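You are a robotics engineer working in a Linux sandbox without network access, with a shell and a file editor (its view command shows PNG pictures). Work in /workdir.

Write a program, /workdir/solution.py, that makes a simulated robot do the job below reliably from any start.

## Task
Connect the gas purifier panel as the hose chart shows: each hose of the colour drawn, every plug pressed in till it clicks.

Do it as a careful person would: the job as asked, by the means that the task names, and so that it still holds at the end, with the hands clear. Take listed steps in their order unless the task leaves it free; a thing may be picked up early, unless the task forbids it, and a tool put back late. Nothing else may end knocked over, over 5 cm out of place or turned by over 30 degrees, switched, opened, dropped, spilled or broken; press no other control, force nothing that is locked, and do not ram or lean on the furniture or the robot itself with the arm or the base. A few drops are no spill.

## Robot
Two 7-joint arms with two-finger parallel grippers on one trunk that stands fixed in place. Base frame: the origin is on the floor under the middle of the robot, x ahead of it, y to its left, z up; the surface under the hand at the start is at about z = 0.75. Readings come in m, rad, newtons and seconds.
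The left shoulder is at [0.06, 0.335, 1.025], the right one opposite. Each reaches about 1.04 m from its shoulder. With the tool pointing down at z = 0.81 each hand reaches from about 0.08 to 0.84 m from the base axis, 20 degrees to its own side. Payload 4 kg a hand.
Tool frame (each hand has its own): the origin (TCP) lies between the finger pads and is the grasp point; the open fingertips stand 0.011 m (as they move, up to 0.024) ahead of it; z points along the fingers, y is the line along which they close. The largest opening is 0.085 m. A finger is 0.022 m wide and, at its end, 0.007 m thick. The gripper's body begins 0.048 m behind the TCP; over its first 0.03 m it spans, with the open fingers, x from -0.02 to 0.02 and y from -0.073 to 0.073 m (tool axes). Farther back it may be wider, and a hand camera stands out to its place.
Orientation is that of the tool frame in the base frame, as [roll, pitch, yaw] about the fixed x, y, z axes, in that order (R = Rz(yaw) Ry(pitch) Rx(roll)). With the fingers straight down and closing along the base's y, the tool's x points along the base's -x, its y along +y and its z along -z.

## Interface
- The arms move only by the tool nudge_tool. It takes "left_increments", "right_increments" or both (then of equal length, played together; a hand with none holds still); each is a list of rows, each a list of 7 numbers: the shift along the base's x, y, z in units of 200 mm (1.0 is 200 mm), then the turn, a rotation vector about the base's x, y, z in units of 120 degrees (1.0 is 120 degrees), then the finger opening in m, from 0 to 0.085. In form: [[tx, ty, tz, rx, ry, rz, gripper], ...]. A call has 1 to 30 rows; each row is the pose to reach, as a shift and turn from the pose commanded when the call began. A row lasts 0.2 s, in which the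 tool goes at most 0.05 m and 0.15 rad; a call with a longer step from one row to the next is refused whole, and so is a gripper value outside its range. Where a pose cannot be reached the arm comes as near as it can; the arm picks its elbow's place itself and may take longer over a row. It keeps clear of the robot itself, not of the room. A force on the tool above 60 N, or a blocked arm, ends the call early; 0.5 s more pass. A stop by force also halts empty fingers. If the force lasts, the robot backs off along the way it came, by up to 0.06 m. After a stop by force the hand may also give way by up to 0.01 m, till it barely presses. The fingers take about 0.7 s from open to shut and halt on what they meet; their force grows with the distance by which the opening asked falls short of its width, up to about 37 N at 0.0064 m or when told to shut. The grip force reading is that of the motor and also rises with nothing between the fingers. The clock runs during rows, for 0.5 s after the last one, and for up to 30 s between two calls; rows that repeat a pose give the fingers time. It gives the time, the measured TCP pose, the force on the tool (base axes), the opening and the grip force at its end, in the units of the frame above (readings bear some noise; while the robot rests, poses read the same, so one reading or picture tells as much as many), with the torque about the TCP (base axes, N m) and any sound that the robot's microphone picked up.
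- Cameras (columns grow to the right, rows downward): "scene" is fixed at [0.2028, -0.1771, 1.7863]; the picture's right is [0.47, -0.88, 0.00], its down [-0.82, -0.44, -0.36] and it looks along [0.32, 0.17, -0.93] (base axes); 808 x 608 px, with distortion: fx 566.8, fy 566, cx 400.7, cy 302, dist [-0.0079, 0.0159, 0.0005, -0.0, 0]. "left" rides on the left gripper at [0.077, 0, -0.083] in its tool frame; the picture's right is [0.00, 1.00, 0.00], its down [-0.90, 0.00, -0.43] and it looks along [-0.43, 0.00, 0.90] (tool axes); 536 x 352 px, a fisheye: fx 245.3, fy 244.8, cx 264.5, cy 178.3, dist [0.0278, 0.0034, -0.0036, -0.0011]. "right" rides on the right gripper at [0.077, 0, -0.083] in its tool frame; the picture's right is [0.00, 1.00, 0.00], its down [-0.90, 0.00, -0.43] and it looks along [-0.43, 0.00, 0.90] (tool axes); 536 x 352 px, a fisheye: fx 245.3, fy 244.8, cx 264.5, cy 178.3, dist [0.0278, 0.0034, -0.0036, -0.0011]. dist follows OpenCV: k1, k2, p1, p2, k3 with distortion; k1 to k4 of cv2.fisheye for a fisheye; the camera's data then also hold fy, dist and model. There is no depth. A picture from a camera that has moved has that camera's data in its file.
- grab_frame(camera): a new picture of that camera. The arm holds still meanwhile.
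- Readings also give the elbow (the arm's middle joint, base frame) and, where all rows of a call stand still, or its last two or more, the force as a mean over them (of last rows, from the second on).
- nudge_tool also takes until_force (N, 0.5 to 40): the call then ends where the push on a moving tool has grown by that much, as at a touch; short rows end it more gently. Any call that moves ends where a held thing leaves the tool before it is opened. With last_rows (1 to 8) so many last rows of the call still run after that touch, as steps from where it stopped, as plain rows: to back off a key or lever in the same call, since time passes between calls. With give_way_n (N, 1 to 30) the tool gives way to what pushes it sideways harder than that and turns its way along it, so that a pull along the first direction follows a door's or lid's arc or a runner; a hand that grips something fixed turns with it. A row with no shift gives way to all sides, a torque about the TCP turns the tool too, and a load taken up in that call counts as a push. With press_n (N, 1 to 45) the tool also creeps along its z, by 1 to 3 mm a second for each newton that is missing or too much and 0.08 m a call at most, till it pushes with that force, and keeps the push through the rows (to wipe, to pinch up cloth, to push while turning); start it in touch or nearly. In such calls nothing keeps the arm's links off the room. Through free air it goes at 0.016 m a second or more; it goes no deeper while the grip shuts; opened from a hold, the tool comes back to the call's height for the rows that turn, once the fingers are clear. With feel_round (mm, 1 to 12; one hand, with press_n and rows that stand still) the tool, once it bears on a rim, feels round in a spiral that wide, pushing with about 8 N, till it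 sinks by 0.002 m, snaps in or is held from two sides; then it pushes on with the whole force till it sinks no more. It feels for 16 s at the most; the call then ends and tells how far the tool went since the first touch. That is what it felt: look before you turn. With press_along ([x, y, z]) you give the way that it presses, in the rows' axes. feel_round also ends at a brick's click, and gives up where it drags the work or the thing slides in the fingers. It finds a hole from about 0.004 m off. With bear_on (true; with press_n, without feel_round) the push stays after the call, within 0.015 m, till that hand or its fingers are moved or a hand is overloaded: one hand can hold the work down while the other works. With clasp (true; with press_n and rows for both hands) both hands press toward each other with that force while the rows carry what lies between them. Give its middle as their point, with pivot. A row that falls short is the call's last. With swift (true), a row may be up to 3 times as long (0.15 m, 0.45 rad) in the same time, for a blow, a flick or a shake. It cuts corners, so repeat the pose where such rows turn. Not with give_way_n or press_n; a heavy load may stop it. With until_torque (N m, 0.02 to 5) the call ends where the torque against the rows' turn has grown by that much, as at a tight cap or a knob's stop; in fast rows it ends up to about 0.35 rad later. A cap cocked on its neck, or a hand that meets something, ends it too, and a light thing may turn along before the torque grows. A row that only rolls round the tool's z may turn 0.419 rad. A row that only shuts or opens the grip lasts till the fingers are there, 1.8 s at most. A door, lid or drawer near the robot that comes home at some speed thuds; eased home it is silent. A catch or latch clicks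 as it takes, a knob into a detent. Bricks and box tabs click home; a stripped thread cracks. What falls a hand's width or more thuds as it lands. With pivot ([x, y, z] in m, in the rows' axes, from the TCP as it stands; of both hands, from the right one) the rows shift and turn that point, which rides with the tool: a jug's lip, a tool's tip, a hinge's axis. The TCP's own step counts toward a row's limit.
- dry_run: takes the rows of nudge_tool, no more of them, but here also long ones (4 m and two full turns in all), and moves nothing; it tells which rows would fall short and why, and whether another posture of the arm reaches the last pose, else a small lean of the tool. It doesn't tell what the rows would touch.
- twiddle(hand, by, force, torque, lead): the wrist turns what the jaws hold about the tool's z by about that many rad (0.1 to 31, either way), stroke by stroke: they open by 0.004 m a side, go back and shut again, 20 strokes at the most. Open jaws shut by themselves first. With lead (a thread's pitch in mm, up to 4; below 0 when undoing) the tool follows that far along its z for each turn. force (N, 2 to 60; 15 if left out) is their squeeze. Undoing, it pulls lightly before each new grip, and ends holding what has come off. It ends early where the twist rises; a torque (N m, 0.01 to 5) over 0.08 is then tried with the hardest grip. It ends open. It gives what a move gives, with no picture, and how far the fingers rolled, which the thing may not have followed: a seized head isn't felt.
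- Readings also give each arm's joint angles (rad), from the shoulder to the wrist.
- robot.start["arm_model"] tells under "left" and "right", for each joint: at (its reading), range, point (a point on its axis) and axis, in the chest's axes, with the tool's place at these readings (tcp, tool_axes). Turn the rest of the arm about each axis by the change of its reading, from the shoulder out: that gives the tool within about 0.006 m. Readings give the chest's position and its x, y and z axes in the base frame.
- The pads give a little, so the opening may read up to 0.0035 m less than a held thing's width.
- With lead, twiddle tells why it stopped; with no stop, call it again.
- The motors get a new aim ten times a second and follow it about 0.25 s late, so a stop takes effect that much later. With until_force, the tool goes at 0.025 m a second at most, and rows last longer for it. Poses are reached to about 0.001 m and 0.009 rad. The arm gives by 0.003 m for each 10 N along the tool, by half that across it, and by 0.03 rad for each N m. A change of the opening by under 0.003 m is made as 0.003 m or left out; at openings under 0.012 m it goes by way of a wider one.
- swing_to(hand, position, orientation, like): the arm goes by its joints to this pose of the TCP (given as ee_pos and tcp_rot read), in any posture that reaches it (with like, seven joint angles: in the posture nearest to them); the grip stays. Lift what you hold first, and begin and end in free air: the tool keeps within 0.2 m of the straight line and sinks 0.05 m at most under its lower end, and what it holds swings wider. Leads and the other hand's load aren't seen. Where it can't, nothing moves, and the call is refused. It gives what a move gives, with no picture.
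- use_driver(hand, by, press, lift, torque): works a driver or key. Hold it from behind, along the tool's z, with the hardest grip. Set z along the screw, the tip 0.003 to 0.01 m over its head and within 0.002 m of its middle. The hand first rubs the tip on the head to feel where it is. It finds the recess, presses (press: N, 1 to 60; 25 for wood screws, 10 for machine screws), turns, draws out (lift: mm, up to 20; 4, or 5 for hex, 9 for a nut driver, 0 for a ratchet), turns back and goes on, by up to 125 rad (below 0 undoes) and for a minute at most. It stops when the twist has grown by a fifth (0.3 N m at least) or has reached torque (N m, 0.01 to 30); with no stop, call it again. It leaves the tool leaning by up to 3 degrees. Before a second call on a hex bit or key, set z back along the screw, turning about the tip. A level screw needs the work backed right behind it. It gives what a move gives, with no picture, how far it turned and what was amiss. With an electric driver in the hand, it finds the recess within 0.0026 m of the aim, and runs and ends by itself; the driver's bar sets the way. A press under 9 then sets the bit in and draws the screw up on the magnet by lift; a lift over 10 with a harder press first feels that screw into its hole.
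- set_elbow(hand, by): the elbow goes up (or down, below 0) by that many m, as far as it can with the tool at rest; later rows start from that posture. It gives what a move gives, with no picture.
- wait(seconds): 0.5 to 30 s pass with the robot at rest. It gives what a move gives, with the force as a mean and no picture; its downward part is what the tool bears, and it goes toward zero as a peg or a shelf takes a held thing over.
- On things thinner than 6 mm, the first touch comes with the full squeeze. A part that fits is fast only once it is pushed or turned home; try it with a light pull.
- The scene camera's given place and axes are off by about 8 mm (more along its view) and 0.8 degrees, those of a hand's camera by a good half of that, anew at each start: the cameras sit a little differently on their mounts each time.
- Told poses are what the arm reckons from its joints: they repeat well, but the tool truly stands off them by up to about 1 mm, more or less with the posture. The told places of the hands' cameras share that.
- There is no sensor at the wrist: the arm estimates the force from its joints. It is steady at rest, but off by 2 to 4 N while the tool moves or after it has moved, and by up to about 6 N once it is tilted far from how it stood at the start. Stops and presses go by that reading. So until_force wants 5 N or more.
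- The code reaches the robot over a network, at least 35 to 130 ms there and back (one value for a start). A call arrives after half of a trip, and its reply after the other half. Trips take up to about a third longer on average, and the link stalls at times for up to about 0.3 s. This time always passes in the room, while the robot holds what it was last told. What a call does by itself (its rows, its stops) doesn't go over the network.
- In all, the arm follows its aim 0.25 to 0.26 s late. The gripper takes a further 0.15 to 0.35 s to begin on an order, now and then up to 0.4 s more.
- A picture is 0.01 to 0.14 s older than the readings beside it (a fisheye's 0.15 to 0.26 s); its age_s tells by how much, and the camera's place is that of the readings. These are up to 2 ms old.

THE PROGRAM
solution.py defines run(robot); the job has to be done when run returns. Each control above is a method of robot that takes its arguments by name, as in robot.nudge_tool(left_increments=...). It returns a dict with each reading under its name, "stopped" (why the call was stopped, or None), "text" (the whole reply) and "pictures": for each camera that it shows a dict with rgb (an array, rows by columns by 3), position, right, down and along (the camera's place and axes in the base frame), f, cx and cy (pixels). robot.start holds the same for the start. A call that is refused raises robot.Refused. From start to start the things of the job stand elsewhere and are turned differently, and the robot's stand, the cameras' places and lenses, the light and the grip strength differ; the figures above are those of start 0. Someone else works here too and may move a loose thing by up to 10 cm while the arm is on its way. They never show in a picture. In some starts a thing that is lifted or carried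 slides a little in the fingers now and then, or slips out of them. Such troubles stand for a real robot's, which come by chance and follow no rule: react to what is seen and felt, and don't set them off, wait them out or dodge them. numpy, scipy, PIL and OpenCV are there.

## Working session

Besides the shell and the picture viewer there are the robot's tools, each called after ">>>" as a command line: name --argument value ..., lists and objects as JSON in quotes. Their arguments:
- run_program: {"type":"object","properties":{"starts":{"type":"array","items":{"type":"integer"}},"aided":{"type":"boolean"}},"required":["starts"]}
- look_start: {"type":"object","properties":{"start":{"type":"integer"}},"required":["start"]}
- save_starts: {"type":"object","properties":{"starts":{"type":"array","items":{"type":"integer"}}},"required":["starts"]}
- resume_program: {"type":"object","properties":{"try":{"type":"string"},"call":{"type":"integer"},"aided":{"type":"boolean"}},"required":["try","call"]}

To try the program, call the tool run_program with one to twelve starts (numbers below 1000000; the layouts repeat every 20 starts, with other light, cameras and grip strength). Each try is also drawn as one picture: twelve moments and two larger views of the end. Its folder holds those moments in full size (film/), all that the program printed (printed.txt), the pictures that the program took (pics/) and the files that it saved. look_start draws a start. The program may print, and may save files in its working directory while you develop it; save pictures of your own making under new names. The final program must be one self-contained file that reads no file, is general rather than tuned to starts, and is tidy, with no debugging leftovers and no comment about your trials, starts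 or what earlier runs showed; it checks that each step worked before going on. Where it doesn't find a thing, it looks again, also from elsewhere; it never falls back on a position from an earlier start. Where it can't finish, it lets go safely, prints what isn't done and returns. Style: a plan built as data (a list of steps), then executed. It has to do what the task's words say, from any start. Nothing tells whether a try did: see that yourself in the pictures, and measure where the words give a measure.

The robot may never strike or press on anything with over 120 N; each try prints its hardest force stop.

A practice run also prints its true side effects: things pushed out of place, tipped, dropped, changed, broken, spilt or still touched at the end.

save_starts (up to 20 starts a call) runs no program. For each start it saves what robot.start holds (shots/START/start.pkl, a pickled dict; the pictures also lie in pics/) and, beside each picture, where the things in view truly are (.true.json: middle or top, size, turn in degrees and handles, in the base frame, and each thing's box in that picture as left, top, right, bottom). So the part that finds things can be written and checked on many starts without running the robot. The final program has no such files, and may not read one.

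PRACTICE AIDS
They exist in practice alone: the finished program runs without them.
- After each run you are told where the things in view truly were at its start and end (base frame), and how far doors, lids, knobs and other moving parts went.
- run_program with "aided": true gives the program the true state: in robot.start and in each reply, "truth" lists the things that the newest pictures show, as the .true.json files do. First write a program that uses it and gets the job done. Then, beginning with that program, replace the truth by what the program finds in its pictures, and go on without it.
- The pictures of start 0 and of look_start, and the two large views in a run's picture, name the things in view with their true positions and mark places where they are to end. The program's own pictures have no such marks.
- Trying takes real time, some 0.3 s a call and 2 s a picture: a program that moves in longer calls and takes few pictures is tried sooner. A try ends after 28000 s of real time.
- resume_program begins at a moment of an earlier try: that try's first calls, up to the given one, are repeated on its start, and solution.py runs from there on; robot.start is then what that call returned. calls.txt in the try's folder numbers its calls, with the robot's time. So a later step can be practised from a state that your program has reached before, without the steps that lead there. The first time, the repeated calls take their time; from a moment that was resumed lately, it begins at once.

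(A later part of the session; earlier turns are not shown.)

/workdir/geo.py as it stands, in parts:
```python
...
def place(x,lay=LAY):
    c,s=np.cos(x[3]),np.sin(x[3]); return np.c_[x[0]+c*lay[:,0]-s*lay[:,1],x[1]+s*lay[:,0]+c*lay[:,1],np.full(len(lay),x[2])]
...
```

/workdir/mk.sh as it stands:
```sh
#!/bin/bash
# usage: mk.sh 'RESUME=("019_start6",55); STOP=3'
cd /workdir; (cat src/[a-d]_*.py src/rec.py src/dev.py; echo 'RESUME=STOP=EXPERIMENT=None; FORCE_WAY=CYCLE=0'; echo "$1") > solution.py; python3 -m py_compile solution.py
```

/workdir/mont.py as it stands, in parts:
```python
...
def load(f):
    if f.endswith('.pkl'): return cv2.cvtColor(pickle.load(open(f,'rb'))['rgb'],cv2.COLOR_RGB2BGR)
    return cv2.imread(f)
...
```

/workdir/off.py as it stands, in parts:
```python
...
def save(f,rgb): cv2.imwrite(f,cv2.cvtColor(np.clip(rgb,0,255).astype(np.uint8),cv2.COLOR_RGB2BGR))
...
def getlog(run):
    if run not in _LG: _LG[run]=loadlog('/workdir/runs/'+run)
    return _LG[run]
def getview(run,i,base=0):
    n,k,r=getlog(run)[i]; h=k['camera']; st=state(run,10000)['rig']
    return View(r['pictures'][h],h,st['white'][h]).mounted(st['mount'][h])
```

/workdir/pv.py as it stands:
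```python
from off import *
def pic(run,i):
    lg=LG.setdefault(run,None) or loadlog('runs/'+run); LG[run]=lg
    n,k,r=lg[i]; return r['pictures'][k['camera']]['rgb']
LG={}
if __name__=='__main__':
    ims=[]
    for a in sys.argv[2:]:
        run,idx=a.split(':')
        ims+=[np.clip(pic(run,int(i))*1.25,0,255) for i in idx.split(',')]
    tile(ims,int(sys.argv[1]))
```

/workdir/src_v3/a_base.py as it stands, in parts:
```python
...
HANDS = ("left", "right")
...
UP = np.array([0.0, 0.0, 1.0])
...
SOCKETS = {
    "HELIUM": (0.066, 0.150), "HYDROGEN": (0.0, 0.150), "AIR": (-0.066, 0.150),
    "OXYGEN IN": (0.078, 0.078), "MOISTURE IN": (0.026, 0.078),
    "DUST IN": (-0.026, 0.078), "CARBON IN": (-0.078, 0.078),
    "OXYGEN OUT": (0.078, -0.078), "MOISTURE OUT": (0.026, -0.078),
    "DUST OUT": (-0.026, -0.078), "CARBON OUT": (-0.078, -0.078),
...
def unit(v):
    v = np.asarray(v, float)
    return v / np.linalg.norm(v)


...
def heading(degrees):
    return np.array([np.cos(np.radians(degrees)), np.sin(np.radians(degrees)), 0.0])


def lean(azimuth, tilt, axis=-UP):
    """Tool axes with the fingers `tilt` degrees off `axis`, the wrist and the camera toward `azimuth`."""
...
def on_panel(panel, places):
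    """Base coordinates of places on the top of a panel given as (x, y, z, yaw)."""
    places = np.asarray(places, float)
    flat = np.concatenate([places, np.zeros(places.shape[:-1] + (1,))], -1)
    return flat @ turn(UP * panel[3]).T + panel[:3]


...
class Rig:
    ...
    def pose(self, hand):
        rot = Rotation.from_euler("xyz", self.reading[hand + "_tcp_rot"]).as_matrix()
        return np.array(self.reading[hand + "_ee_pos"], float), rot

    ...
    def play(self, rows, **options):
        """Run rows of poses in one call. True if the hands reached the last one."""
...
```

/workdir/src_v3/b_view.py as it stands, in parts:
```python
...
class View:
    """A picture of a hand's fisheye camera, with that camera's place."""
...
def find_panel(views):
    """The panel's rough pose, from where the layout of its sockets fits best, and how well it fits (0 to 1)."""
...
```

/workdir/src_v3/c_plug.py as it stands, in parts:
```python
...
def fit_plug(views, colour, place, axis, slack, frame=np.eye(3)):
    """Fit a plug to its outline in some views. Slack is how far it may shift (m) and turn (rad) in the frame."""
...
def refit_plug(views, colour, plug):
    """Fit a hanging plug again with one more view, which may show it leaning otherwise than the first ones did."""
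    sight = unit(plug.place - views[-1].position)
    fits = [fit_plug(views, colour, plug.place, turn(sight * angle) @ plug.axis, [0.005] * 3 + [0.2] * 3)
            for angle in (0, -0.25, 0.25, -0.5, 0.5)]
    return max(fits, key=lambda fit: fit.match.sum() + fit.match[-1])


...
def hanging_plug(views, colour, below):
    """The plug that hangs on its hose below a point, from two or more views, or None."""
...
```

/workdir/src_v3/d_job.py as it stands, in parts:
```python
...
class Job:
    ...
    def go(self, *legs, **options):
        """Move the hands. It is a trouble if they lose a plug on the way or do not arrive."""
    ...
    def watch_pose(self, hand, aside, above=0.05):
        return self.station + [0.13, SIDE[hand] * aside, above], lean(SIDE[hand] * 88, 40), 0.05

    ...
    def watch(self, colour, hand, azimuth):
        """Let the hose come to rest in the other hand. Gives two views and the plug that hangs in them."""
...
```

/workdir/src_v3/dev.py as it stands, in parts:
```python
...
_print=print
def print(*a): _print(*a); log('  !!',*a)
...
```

View /workdir/v/m.png

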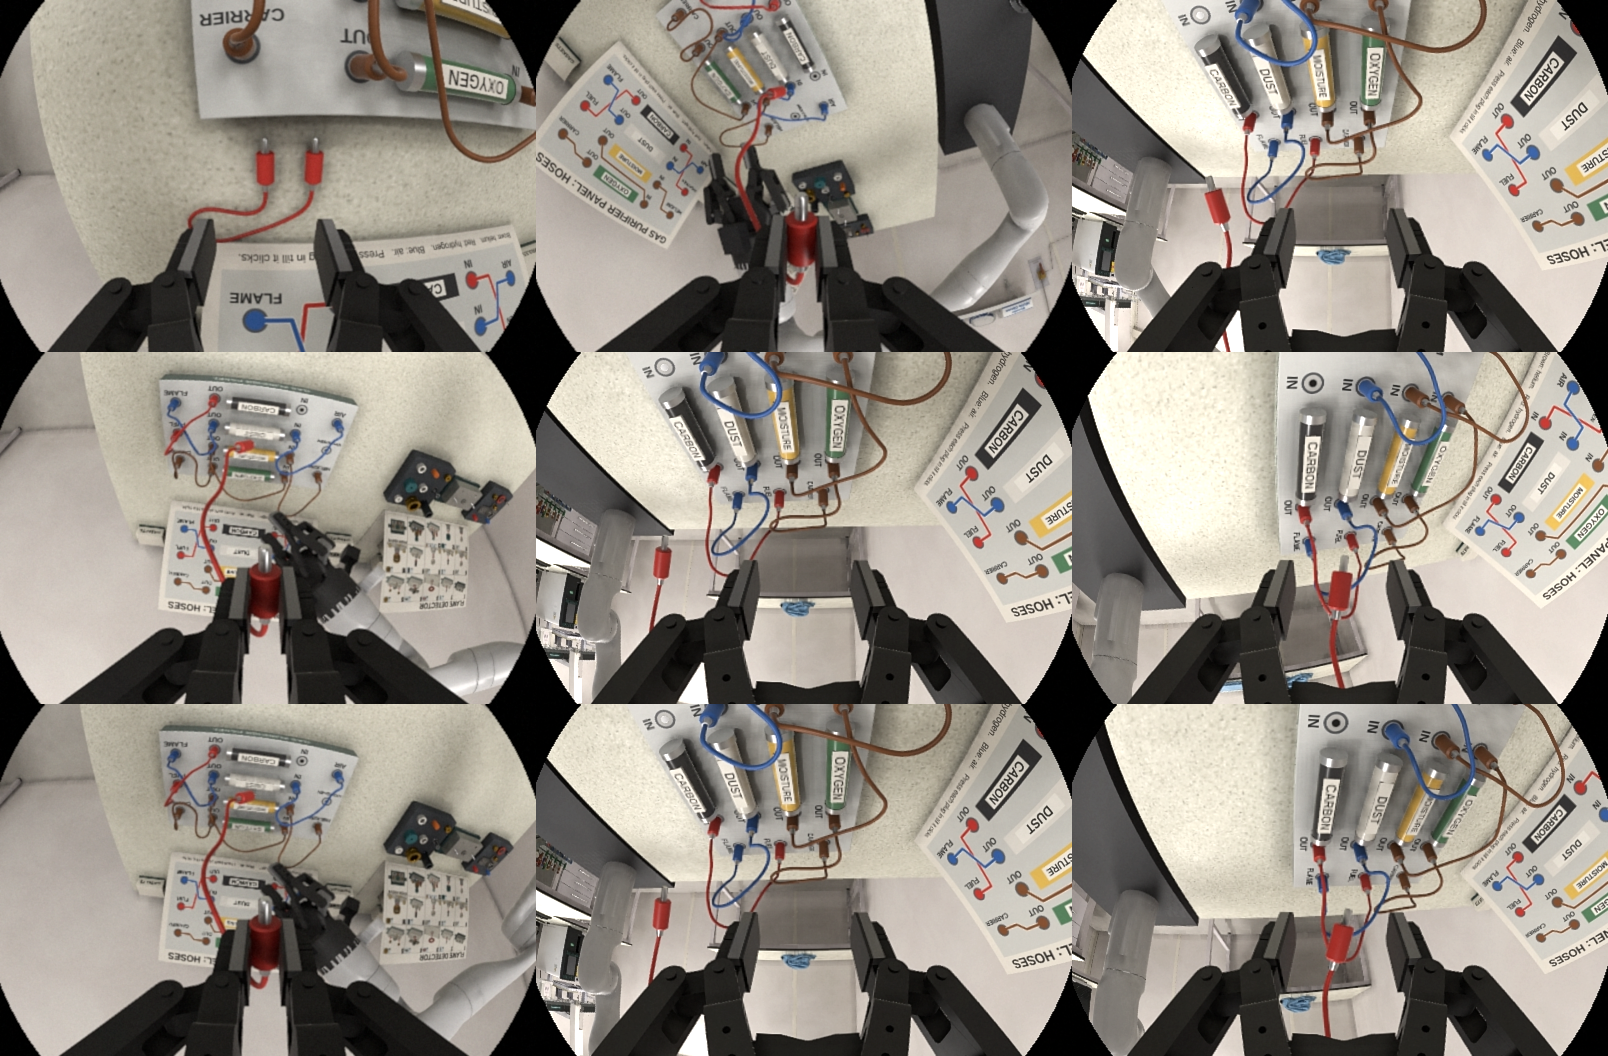

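```bash
cd /workdir && cat > reach.py <<'E'
from off import *
import json,glob
P=[]
for s in range(20):
    T=json.load(open(glob.glob(f'shots/{s}/pics/*scene.true.json')[0])); T=T if isinstance(T,list) else list(T.values())[0]
    p=[t for t in T if 'panel' in t['name']][0]
    P.append([*(p.get('centre') or p.get('top'))[:2],0.79,np.radians((p['yaw']+45)%90-45)])
P=np.array(P); np.save('v/panels.npy',P); print(P[:,[0,1,3]].min(0),P[:,[0,1,3]].max(0))
for name,(a,b) in SOCKETS.items():
    if b<0 or a>0.01: continue
    for az in (105,115,125,140,160,180):
        out=[]
        for tilt in (35,38,45):
            d=[]
            for p in P:
                for s in (1,-1):
                    sock=on_panel(p,(a,b*s)); R=lean(s*az+np.degrees(p[3]),tilt); ax=np.array([np.sin(np.radians(tilt)),0,np.cos(np.radians(tilt))])
                    pos=sock-R@(Job.GRIP_AT+0.013*ax); d.append(np.linalg.norm(pos-0.311*R[:,2]-[0.06,0.335*s,1.025]))
            out.append(np.sort(d)[:3].round(3).tolist())
        print(name,az,*out)
E
python3 reach.py
```

```text
Traceback (most recent call last):
  File "/workdir/reach.py", line 6, in <module>
    p=[t for t in T if 'panel' in t['name']][0]
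                  ^
TypeError: 'float' object is not iterable
```

```bash
cd /workdir && ls shots/0/pics; head -c 700 shots/0/pics/*scene.true.json; cat off.py
```

```text
000_left.json
000_left.png
000_left.true.json
000_right.json
000_right.png
000_right.true.json
000_scene.json
000_scene.png
000_scene.true.json
{"time_s": 0.0, "things": [{"name": "brown gas hose", "centre": [0.609, 0.26, 0.753], "corners": [[0.548, 0.28, 0.757], [0.548, 0.24, 0.757], [0.656, 0.244, 0.752], [0.658, 0.278, 0.752]], "top_z": 0.757, "box": [287, 203, 328, 248]}, {"name": "brown hose plug", "centre": [0.526, 0.28, 0.757], "size": [0.015, 0.015, 0.046], "yaw": -90.0, "tilt": 90, "foot_top_z": [0.75, 0.765], "box": [272, 243, 286, 262]}, {"name": "brown hose plug", "centre": [0.526, 0.24, 0.757], "size": [0.015, 0.015, 0.046], "yaw": -90.0, "tilt": 90, "foot_top_z": [0.75, 0.765], "box": [288, 253, 302, 270]}, {"name": "brown gas hose", "centre": [0.501, -0.184, 0.753], "corners": [[0.438, -0.168, 0.757], [0.441, -0.208, import pickle,glob,sys,os,time,importlib
import numpy as np,cv2
np.set_printoptions(precision=4,suppress=True,linewidth=200)
G={}
for f in sorted(glob.glob('/workdir/src/[a-d]_*.py')): exec(compile(open(f).read(),f,'exec'),G)
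globals().update({k:v for k,v in G.items() if not k.startswith('__')})
def loadlog(f):
    if os.path.isdir(f): f+='/log.pkl'
    o=[]
    with open(f,'rb') as h:
        while True:
            try: o.append(pickle.load(h))
            except (EOFError,pickle.UnpicklingError): return o
def save(f,rgb): cv2.imwrite(f,cv2.cvtColor(np.clip(rgb,0,255).astype(np.uint8),cv2.COLOR_RGB2BGR))
def survey(s):
    f=glob.glob(f'/workdir/runs/01[67]_start{s}')[0]; lg=loadlog(f)
    v0=[View(lg[0][2]['pictures'][h],h) for h in HANDS]
    vs=[View(r['pictures'][k['camera']],k['camera']) for n,k,r in lg if n=='grab_frame']
    c=f+'/cal.pkl'
    if not os.path.exists(c): pickle.dump(calibrate(vs,find_panel(v0)[0]),open(c,'wb'))
    panel,mount=pickle.load(open(c,'rb'))[:2]
    vs=[v.mounted(mount[v.hand]) for v in vs]
    for h in HANDS:
        w=white_of([v for v in vs if v.hand==h],panel)
        for v in vs:
            if v.hand==h: v.rgb=(v.rgb/w).astype(np.float32)
    return vs,panel
def tile(ims,cols,f='/workdir/v/m.png'):
    ims=list(ims)
    while len(ims)%cols: ims.append(ims[0]*0)
    save(f,np.vstack([np.hstack(ims[i:i+cols]) for i in range(0,len(ims),cols)]))
SS=[0,1,2,3,4,5,7,8,9,10,11,12,13,14,15,16]

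import json
def truth0(s):
    T={}
    for f in glob.glob(f'/workdir/shots/{s}/pics/*.true.json'):
        for t in json.load(open(f))['things']:
            if 'plug' in t['name']: T[tuple(t['centre'])]=t
    return list(T.values())
def crop(v,plugs,half=0.035,n=240):
    c=v.project(plugs[0].place); r=half*v.pixels_per_metre(plugs[0].place); k=n/(2*r)
    M=np.array([[k,0,n/2-k*c[0]],[0,k,n/2-k*c[1]]]); im=cv2.warpAffine(v.rgb,M,(n,n),flags=cv2.INTER_CUBIC); im=np.clip(im*1.3,0,255).astype(np.uint8)
    for pl,col in zip(plugs,((0,255,0),(255,255,0),(255,0,255))):
        px=np.vstack([outline(v,pl.place,pl.axis)[1],v.project(pl.place+pl.axis*PLUG_TIP)])
        for q in px: cv2.circle(im,tuple(np.round((q-c)*k+n/2).astype(int)),1,col,-1)
    return im

def state(run,call):
    c=max(int(f.split('_')[-1][:-4]) for f in glob.glob(f'/workdir/runs/{run}/state_*.pkl') if int(f.split('_')[-1][:-4])<=call)
    return pickle.load(open(f'/workdir/runs/{run}/state_{c}.pkl','rb'))[1]
_LG={}
def getlog(run):
    if run not in _LG: _LG[run]=loadlog('/workdir/runs/'+run)
    return _LG[run]
def getview(run,i,base=0):
    n,k,r=getlog(run)[i]; h=k['camera']; st=state(run,10000)['rig']
    return View(r['pictures'][h],h,st['white'][h]).mounted(st['mount'][h])
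```

```bash
cd /workdir && python3 - <<'E'
import re
s=open('reach.py').read()
a=s.index("P=[]"); b=s.index("P=np.array(P)")
s=s[:a]+'''P=[]
for s in range(20):
    T=[t for f in glob.glob(f'shots/{s}/pics/*.true.json') for t in json.load(open(f))['things'] if 'panel' in t['name'] and 'yaw' in t]
    if T: p=T[0]; P.append([*(p.get('centre') or p.get('top'))[:2],0.79,np.radians((p['yaw']+45)%90-45)])
print(len(P))
'''+s[b:]
open('reach.py','w').write(s)
E
python3 reach.py
```

```text
0Traceback (most recent call last):
  File "/workdir/reach.py", line 8, in <module>
    P=np.array(P); np.save('v/panels.npy',P); print(P[:,[0,1,3]].min(0),P[:,[0,1,3]].max(0))
                                                    ~^^^^^^^^^^^
IndexError: too many indices for array: array is 1-dimensional, but 2 were indexed
```

```bash
cd /workdir && python3 - <<'E'
s=open('reach.py').read()
a=s.index("P=[]"); b=s.index("P=np.array(P)")
s=s[:a]+'''P=[]
for s in range(20):
    v=[View(pickle.load(open(f'shots/{s}/start.pkl','rb'))['pictures'][h],h) for h in HANDS]
    p,fit=find_panel(v); P.append(p); print(s,p[:2].round(2),np.degrees(p[3]).round(),round(fit,2),end=' | ')
'''+s[b:]
open('reach.py','w').write(s)
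E
python3 reach.py
```

```text
0 [0.59 0.03] -3.0 0.65 | 1 [0.58 0.04] -1.0 0.61 | 2 [0.5  0.02] 1.0 0.72 | 3 [ 0.62 -0.07] -1.0 0.65 | 4 [0.52 0.01] 0.0 0.63 | 5 [0.57 0.02] -5.0 0.66 | 6 [ 0.55 -0.02] -2.0 0.66 | 7 [ 0.51 -0.02] 1.0 0.66 | 8 [0.61 0.03] 0.0 0.64 | 9 [0.61 0.12] -1.0 0.54 | 10 [0.54 0.02] 5.0 0.69 | 11 [ 0.6  -0.08] -3.0 0.64 | 12 [0.56 0.02] -1.0 0.7 | 13 [ 0.61 -0.02] -4.0 0.57 | 14 [0.55 0.01] -1.0 0.58 | 15 [0.52 0.02] 1.0 0.7 | 16 [ 0.5  -0.02] 4.0 0.72 | 17 [0.55 0.07] -5.0 0.76 | 18 [0.56 0.02] 0.0 0.58 | 19 [0.58 0.07] 0.0 0.67 | [ 0.502  -0.084  -0.0873] [0.62   0.122  0.0873]
HYDROGEN 105 [0.375, 0.393, 0.398] [0.368, 0.389, 0.392] [0.356, 0.382, 0.382]
HYDROGEN 115 [0.347, 0.362, 0.369] [0.337, 0.355, 0.36] [0.319, 0.343, 0.344]
HYDROGEN 125 [0.323, 0.335, 0.343] [0.311, 0.325, 0.332] [0.287, 0.306, 0.31]
HYDROGEN 140 [0.3, 0.303, 0.315] [0.286, 0.29, 0.302] [0.254, 0.262, 0.272]
HYDROGEN 160 [0.288, 0.295, 0.297] [0.272, 0.279, 0.282] [0.239, 0.246, 0.249]
HYDROGEN 180 [0.308, 0.308, 0.31] [0.294, 0.295, 0.297] [0.264, 0.269, 0.269]
AIR 105 [0.311, 0.328, 0.333] [0.303, 0.323, 0.327] [0.29, 0.316, 0.317]
AIR 115 [0.283, 0.297, 0.304] [0.273, 0.29, 0.295] [0.253, 0.277, 0.278]
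AIR 125 [0.261, 0.27, 0.279] [0.248, 0.26, 0.268] [0.222, 0.24, 0.244]
AIR 140 [0.239, 0.242, 0.25] [0.225, 0.227, 0.237] [0.194, 0.196, 0.209]
AIR 160 [0.229, 0.234, 0.235] [0.214, 0.218, 0.219] [0.18, 0.185, 0.185]
AIR 180 [0.25, 0.256, 0.257] [0.237, 0.244, 0.246] [0.209, 0.218, 0.219]
DUST IN 105 [0.368, 0.373, 0.384] [0.359, 0.366, 0.377] [0.341, 0.353, 0.361]
DUST IN 115 [0.344, 0.345, 0.356] [0.333, 0.335, 0.347] [0.309, 0.316, 0.327]
DUST IN 125 [0.322, 0.326, 0.331] [0.309, 0.313, 0.32] [0.284, 0.285, 0.296]
DUST IN 140 [0.3, 0.306, 0.307] [0.285, 0.291, 0.293] [0.253, 0.261, 0.264]
DUST IN 160 [0.298, 0.301, 0.302] [0.283, 0.286, 0.287] [0.25, 0.255, 0.255]
DUST IN 180 [0.324, 0.328, 0.332] [0.312, 0.314, 0.321] [0.285, 0.287, 0.298]
CARBON IN 105 [0.321, 0.322, 0.333] [0.311, 0.315, 0.327] [0.291, 0.301, 0.31]
CARBON IN 115 [0.295, 0.298, 0.305] [0.285, 0.286, 0.296] [0.26, 0.265, 0.277]
CARBON IN 125 [0.273, 0.281, 0.283] [0.26, 0.268, 0.269] [0.234, 0.238, 0.245]
CARBON IN 140 [0.254, 0.258, 0.258] [0.239, 0.243, 0.244] [0.206, 0.212, 0.213]
CARBON IN 160 [0.254, 0.26, 0.262] [0.239, 0.246, 0.248] [0.206, 0.214, 0.218]
CARBON IN 180 [0.283, 0.286, 0.297] [0.269, 0.275, 0.287] [0.241, 0.253, 0.267]
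```

```bash
cd /workdir && cat > kink.py <<'E'
from off import *
for run,pairs in [('023_start7',[(366,367),(370,371),(381,382),(385,386),(389,390),(393,394),(397,398)])]:
    lg=getlog(run)
    for a,b in pairs:
        r=[x[2] for x in lg[:a] if 't' in x[2]][-1]; h=lg[a][1]['camera']
        R=Rotation.from_euler('xyz',r[h+'_tcp_rot']).as_matrix()
        pl=hanging_plug([getview(run,a),getview(run,b)],'red',np.array(r[h+'_ee_pos']))
        print(a,h,np.round(r[h+'_ee_pos'],3),'az',round(np.degrees(np.arctan2(R[1,0],R[0,0]))),pl.place.round(3),'pin toward',round(np.degrees(np.arctan2(pl.axis[1],pl.axis[0]))),'tilt',round(np.degrees(np.arccos(-pl.axis[2]))))
E
python3 kink.py; grep -h '## hanging ' runs/02[23]*/trace.txt | awk '{print $7}' | sort -n | awk '{a[int($1/5)*5]++} END {for (k in a) print k, a[k]}' | sort -n | tr '\n' ';'
```

```text
366 right [ 0.404 -0.084  1.175] az -115 [ 0.46  -0.035  0.941] pin toward 111 tilt 34
370 right [ 0.359 -0.034  1.175] az -170 [ 0.433 -0.046  0.941] pin toward 57 tilt 22
381 right [ 0.467 -0.079  1.175] az -65 [ 0.46  -0.012  0.938] pin toward 131 tilt 35
385 right [ 0.405 -0.085  1.175] az -115 [ 0.458 -0.03   0.941] pin toward 112 tilt 37
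389 right [ 0.405 -0.085  1.176] az -115 [ 0.459 -0.03   0.941] pin toward 111 tilt 36
393 right [ 0.358 -0.034  1.175] az -170 [ 0.431 -0.046  0.941] pin toward 59 tilt 28
397 right [ 0.467 -0.079  1.175] az -65 [ 0.46  -0.013  0.937] pin toward 121 tilt 35
0 34;5 77;10 59;15 15;20 20;25 12;30 10;35 5;40 7;45 2;50 1;80 1;
```

```bash
cd /workdir && ls runs/023_start7 | grep -E 'state_3[5-8]' | tr '\n' ' '; cat > ex_shake.py <<'E'
def ex(job):
    rig=job.rig; holder='right'; hand='left'
    def see(tag):
        views,plug=job.watch('red',hand,115)
        _print(tag,'tilt',round(np.degrees(np.arccos(-plug.axis[2]))),'toward',round(np.degrees(np.arctan2(plug.axis[1],plug.axis[0]))),plug.place.round(3))
    def shake(d,n,hold=1,**o):
        job.go({hand:job.watch_pose(hand,0.2,0.09)})
        p,R=rig.pose(holder); d=np.array(d)
        rows=[{holder:(p+d*s,R,0)} for k in range(n) for s in [1]*hold+[-1]*hold]+[{holder:(p,R,0)}]*2
        rig.play(rows,**o)
    see('start')
    shake([0,0.024,0],6); see('y 24')
    shake([0,0,0.024],6); see('z 24')
    shake([0,0,0.07],4,swift=True); see('z 70 swift')
    shake([0,0.05,0],4,swift=True); see('y 50 swift')
E
./mk.sh "$(cat ex_shake.py)
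RESUME=('023_start7',363); EXPERIMENT=ex"
```

```text
state_357.pkl state_363.pkl state_367.pkl state_37.pkl state_378.pkl state_382.pkl state_386.pkl 
```

>>> resume_program --try "023_start7" --call 363 --aided true

```text
start 7: the program crashed; ended at 665 s after 37 calls; force stops 0; side effects: none; picture: runs/024_start7/film.png
truly, at the start (base frame, m): brown gas hose middle [0.656, 0.189, 0.753]; brown hose plug middle [0.58, 0.228, 0.757], turned -104.0 degrees; brown hose plug middle [0.571, 0.19, 0.757], turned -104.0 degrees; brown gas hose middle [0.636, -0.373, 0.753]; brown hose plug middle [0.573, -0.315, 0.757], turned -119.0 degrees; brown hose plug middle [0.553, -0.35, 0.757], turned -119.0 degrees; brown gas hose middle [0.807, -0.386, 0.753]; brown hose plug middle [0.75, -0.322, 0.757], turned -125.0 degrees; brown hose plug middle [0.727, -0.355, 0.757], turned -125.0 degrees; red gas hose middle [0.532, 0.287, 0.753]; red hose plug middle [0.448, 0.299, 0.757], turned -85.0 degrees; red hose plug middle [0.451, 0.259, 0.757], turned -85.0 degrees; red gas hose middle [0.729, -0.186, 0.753]; red hose plug middle [0.673, -0.127, 0.757], turned -90.0 degrees; red hose plug middle [0.673, -0.167, 0.757], turned -90.0 degrees; blue gas hose middle [0.789, 0.25, 0.753]
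truly, at the end (base frame, m): brown gas hose middle [0.597, -0.04, 0.842]; brown hose plug middle [0.59, 0.049, 0.801], turned 167.0 degrees; brown hose plug middle [0.542, -0.108, 0.801], turned -35.0 degrees; brown gas hose middle [0.598, 0.073, 0.852]; brown hose plug middle [0.576, 0.121, 0.801], turned -142.0 degrees; brown hose plug middle [0.538, 0.048, 0.801], turned -42.0 degrees; brown gas hose middle [0.561, -0.146, 0.853]; brown hose plug middle [0.584, -0.179, 0.801], turned -48.0 degrees; brown hose plug middle [0.594, -0.107, 0.801], turned -98.0 degrees; red gas hose middle [0.469, -0.149, 0.879]; red hose plug middle [0.517, -0.181, 0.801], turned 41.0 degrees; red hose plug middle [0.438, -0.111, 0.801], turned -138.0 degrees; red gas hose middle [0.339, -0.032, 0.754]; red hose plug middle [0.283, -0.085, 0.758], turned 2.0 degrees; red hose plug middle [0.329, -0.094, 0.758], turned 14.0 degrees; blue gas hose middle [0.499, 0.067, 0.84]
start tilt 36 toward 109 [ 0.453 -0.037  0.94 ]
y 24 tilt 36 toward 109 [ 0.456 -0.037  0.94 ]
z 24 tilt 35 toward 108 [ 0.454 -0.036  0.938]
Traceback (most recent call last):
  File "solution.py", line 1093, in run
    if EXPERIMENT: return EXPERIMENT(job)
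                          ~~~~~~~~~~^^^^^
  File "solution.py", line 1115, in ex
    shake([0,0,0.07],4,swift=True); see('z 70 swift')
                                    ~~~^^^^^^^^^^^^^^
  File "solution.py", line 1105, in see
    views,plug=job.watch('red',hand,115)
               ~~~~~~~~~^^^^^^^^^^^^^^^^
  File "solution.py", line 806, in watch
    raise Trouble(f"no {colour} plug is to be seen hanging")
<run_path>.Trouble: no red plug is to be seen hanging
```

```bash
cd /workdir && grep -E 'nudge|wait' runs/024_start7/trace.txt | sed -n '8,20p' | cut -c1-200;  grep -E 'grab' runs/024_start7/trace.txt | awk '{printf "%s%s ", $1, $(NF-1)}'
```

```text
      [12 nudge_tool t=599.3 real=40(+5.2) r:[0.404, -0.085, 1.175] w=0.0148 F=[0.5, -0.1, 0.8]  ]
      [13 nudge_tool t=601.6 real=42(+2.6) l:[0.56, 0.022, 0.979] w=0.0504 F=[-0.8, 2.2, -0.7] r:[0.405, -0.085, 1.174] w=0.0148 F=[0.1, 0.5, 0.8]  ]
      [14 wait t=607.7 real=46(+3.8)  ]
      [17 nudge_tool t=610.4 real=51(+2.7) l:[0.56, 0.183, 1.02] w=0.0504 F=[-0.2, 1.3, -0.3]  ]
      [18 nudge_tool t=614.9 real=57(+6.2) r:[0.405, -0.084, 1.176] w=0.0148 F=[-0.3, 0.5, 2.0]  ]
      [19 nudge_tool t=617.2 real=61(+3.9) l:[0.56, 0.022, 0.981] w=0.0504 F=[-0.3, 0.5, -1.4] r:[0.405, -0.085, 1.174] w=0.0148 F=[-0.1, 1.3, 2.4]  ]
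      [20 wait t=623.2 real=68(+7.2)  ]
      [23 nudge_tool t=625.5 real=73(+3.0) l:[0.559, 0.019, 0.979] w=0.0504 F=[0.4, 2.8, -0.1] r:[0.416, 0.032, 1.184] w=0.0148 F=[-0.1, -1.2, 2.2]  ]
      [24 wait t=631.5 real=81(+8.3)  ]
      [27 nudge_tool t=633.4 real=85(+2.3) l:[0.56, 0.124, 1.02] w=0.0504 F=[-1.2, 0.7, -0.2]  ]
      [29 nudge_tool t=635.7 real=90(+3.2) l:[0.56, 0.022, 0.98] w=0.0504 F=[-0.4, 0.4, -0.4] r:[0.416, 0.033, 1.205] w=0.0148 F=[0.5, 0.6, 2.6]  ]
      [30 wait t=641.7 real=95(+5.0)  ]
      [33 nudge_tool t=644.0 real=99(+2.6) l:[0.56, 0.02, 0.98] w=0.0504 F=[-0.8, 0.8, 0.2] r:[0.377, -0.066, 1.168] w=0.0148 F=[1.2, 0.1, 0.7]  ]
[3right [4left [9right [10left [15right [16left [21right [22left [25right [26left [28left [31right [32left 
```

```bash
cd /workdir && python3 pv.py 2 024_start7:15,16,21,22,31,32
```

```text
(no output)
```

View /workdir/v/m.png

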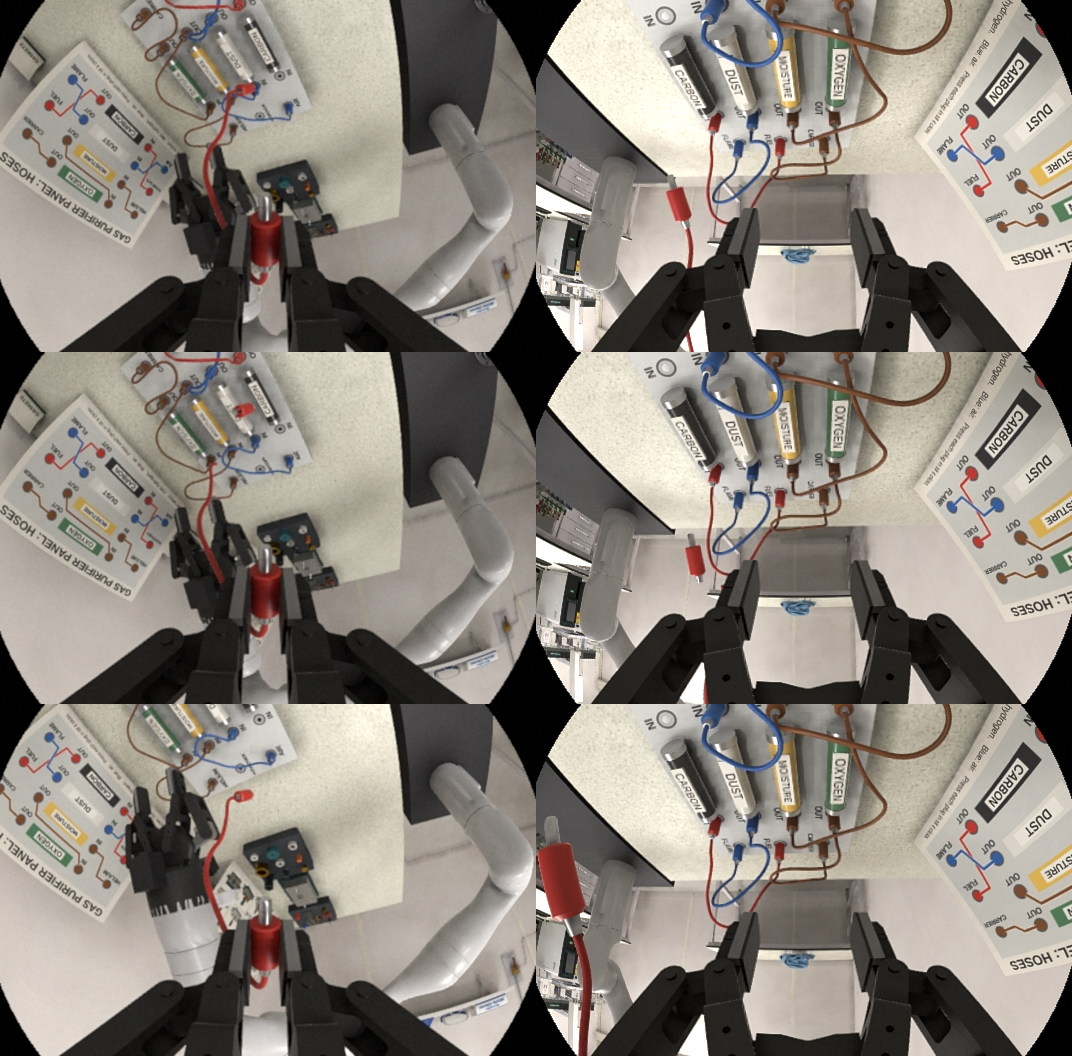

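```bash
cd /workdir && cat > kink.py <<'E'
from off import *
def desc(pl): return f"[{np.degrees(np.arctan2(pl.axis[1],pl.axis[0])):.0f} t{np.degrees(np.arccos(-pl.axis[2])):.0f} m{pl.match.sum():.2f}]"
for run,pairs in [('023_start7',[(366,367),(370,371),(381,382),(393,394),(397,398),(409,410)])]:
    lg=getlog(run)
    for a,b in pairs:
        r=[x[2] for x in lg[:a] if 't' in x[2]][-1]; h=lg[a][1]['camera']
        R=Rotation.from_euler('xyz',r[h+'_tcp_rot']).as_matrix(); vs=[getview(run,a),getview(run,b)]
        pl=hanging_plug(vs,'red',np.array(r[h+'_ee_pos']))
        t=min([t for t in lg[b][2]['truth'] if 'plug' in t['name']],key=lambda t:np.linalg.norm(t['centre']-pl.place))
        again=fit_plug(vs,'red',pl.place,pl.axis,[0.005]*3+[0.3]*3)
        again2=fit_plug(vs,'red',again.place,again.axis,[0.005]*3+[0.3]*3)
        ms=[fit_plug(vs,'red',pl.place,unit(-UP+0.6*heading(k)),[0.005]*3+[0.3]*3) for k in range(0,360,60)]
        print(a,'az',round(np.degrees(np.arctan2(R[1,0],R[0,0]))),'true',t['yaw'],t['tilt'],desc(pl),'again',desc(again),desc(again2),'multi',*[desc(m) for m in ms])
E
python3 kink.py
```

```text
366 az -115 true 110.0 35 [111 t34 m1.98] again [112 t35 m1.95] [111 t34 m1.95] multi [63 t39 m0.81] [111 t34 m1.95] [111 t34 m1.95] [112 t34 m1.95] [-145 t43 m1.57] [104 t32 m1.83]
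370 az -170 true 56.0 36 [57 t22 m1.48] again [59 t30 m1.88] [59 t30 m1.90] multi [52 t30 m1.95] [59 t30 m1.93] [59 t30 m1.90] [59 t10 m1.38] [-127 t38 m1.38] [-4 t23 m1.13]
381 az -65 true 159.0 35 [131 t35 m1.88] again [150 t34 m1.95] [155 t34 m2.00] multi [110 t33 m1.60] [119 t38 m1.89] [150 t34 m1.98] [155 t34 m2.00] [-172 t39 m1.74] [116 t11 m1.33]
393 az -170 true 56.0 36 [59 t28 m1.81] again [60 t31 m2.00] [61 t31 m2.00] multi [55 t31 m2.00] [60 t31 m2.00] [61 t31 m2.00] [71 t9 m1.49] [-129 t46 m1.38] [-9 t31 m0.96]
397 az -65 true 158.0 35 [121 t35 m1.91] again [138 t34 m1.90] [147 t34 m1.95] multi [109 t34 m1.62] [118 t38 m1.93] [144 t34 m1.93] [154 t34 m2.00] [-176 t38 m1.83] [110 t19 m1.36]
409 az -170 true 56.0 36 [62 t12 m1.58] again [58 t32 m2.00] [59 t32 m1.95] multi [43 t11 m1.59] [59 t32 m1.95] [59 t32 m1.98] [64 t10 m1.56] [-128 t36 m1.40] [40 t14 m1.50]
```

```bash
cd /workdir && cat > t_refit.py <<'E'
from off import *
import re,multiprocessing as mp
def ang(pl,t):
    y,ti=np.radians([t['yaw'],t['tilt']]); c=[s*h*np.sin(ti)-UP*np.cos(ti) for s in(1,-1) for h in (np.array([-np.sin(y),np.cos(y),0]),np.array([np.cos(y),np.sin(y),0]))]
    return min(np.degrees(np.arccos(min(1,x@pl.axis))) for x in c)
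def new_refit(views,colour,plug,k=0.35):
    fits=[fit_plug(views,colour,plug.place,unit(plug.axis+l),[0.005]*3+[0.25]*3) for l in [0]+[k*heading(a) for a in range(0,360,60)]]
    return max(fits,key=lambda fit:fit.match.sum()+fit.match[-1])
def one(run):
    lg=getlog(run); out=[]; grabs=[]; col=None; last=None
    for l in open(f'runs/{run}/trace.txt'):
        m=re.match(r' +\[(\d+) grab',l)
        if m: grabs.append(int(m[1]))
        if l.startswith('==== step') and 'connect' in l: col=l.split("'")[1]
        if '## hanging ' in l:
            a,b=grabs[-2:]
            if lg[a][1]['camera']==lg[b][1]['camera']: last=None; continue
            r=[x[2] for x in lg[:a] if 't' in x[2]][-1]; h=lg[a][1]['camera']; vs=[getview(run,a),getview(run,b)]
            pl=hanging_plug(vs,col,np.array(r[h+'_ee_pos']))
            T=[t for t in lg[b][2]['truth'] if 'plug' in t['name'] and np.linalg.norm(t['centre']-pl.place)<0.02]
            if not T: last=None; continue
            p2=new_refit(vs,col,pl); last=(vs,pl,p2,T[0]); out.append((2,run,a,T[0]['tilt'],ang(pl,T[0]),ang(p2,T[0]),0))
        if '## hanging2' in l and last:
            vs,pl,p2,t=last; v3=vs+[getview(run,grabs[-1])]
            T=[t for t in lg[grabs[-1]][2]['truth'] if 'plug' in t['name'] and np.linalg.norm(t['centre']-pl.place)<0.02]
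            if T: t=T[0]; out.append((3,run,grabs[-1],t['tilt'],ang(refit_plug(v3,col,pl),t),ang(new_refit(v3,col,p2),t),ang(refit_plug(v3,col,p2),t)))
    return out
if __name__=='__main__':
    O=sum(mp.Pool(4).map(one,['023_start3','023_start7','023_start14','023_start6','022_start0','022_start3']),[])
    for n in (2,3):
        A=np.array([o[3:] for o in O if o[0]==n]); print(n,len(A))
        for k in (1,2,3): print('  ',np.percentile(A[:,k],[50,80,90,95,100]).round(1))
        for o in O:
            if o[0]==n and o[5]>(10 if n==2 else 6): print('     ',o[1:4],np.round(o[4:],1))
E
nproc; time OMP_NUM_THREADS=1 python3 t_refit.py
```

```text
2
2 89
   [ 5.5  8.6 11.8 15.6 24. ]
   [ 5.6  8.9 10.8 14.3 20.2]
   [0. 0. 0. 0. 0.]
      ('023_start3', 26, 5) [ 8.6 17.3  0. ]
      ('023_start3', 43, 14) [12.2 12.1  0. ]
      ('023_start3', 104, 14) [10.2 10.2  0. ]
      ('023_start3', 363, 14) [11.6 11.6  0. ]
      ('023_start3', 489, 32) [15.6 14.5  0. ]
      ('023_start14', 371, 18) [11.8 10.7  0. ]
      ('023_start6', 26, 7) [ 6.3 14.2  0. ]
      ('022_start0', 40, 12) [ 1.8 16.3  0. ]
      ('022_start0', 74, 6) [ 9.1 15.7  0. ]
      ('022_start0', 135, 15) [ 6.3 11.7  0. ]
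      ('022_start0', 185, 14) [10.5 10.5  0. ]
      ('022_start3', 26, 6) [ 3.5 20.2  0. ]
3 79
   [ 3.7  4.7  7.   8.1 12.6]
   [ 3.4  5.   7.   8.  13.1]
   [ 3.5  4.8  6.9  8.  12.6]
      ('023_start3', 168, 12) [7.3 7.5 7.3]
      ('023_start3', 179, 11) [6.9 6.9 6.9]
      ('023_start3', 493, 32) [12.6 12.6 12.6]
      ('023_start7', 334, 9) [6.1 6.3 6.2]
      ('023_start7', 485, 38) [8.1 8.  7.9]
      ('023_start14', 375, 18) [12.3 13.1 12.3]
      ('023_start14', 431, 12) [8.7 8.7 8.7]
      ('023_start14', 442, 12) [7.3 7.3 7.1]
      ('023_start14', 453, 12) [7.3 7.3 7.4]
      ('022_start3', 145, 19) [12.2 12.3 12.5]
real	0m46.933s
user	1m22.784s
sys	0m3.008s
```

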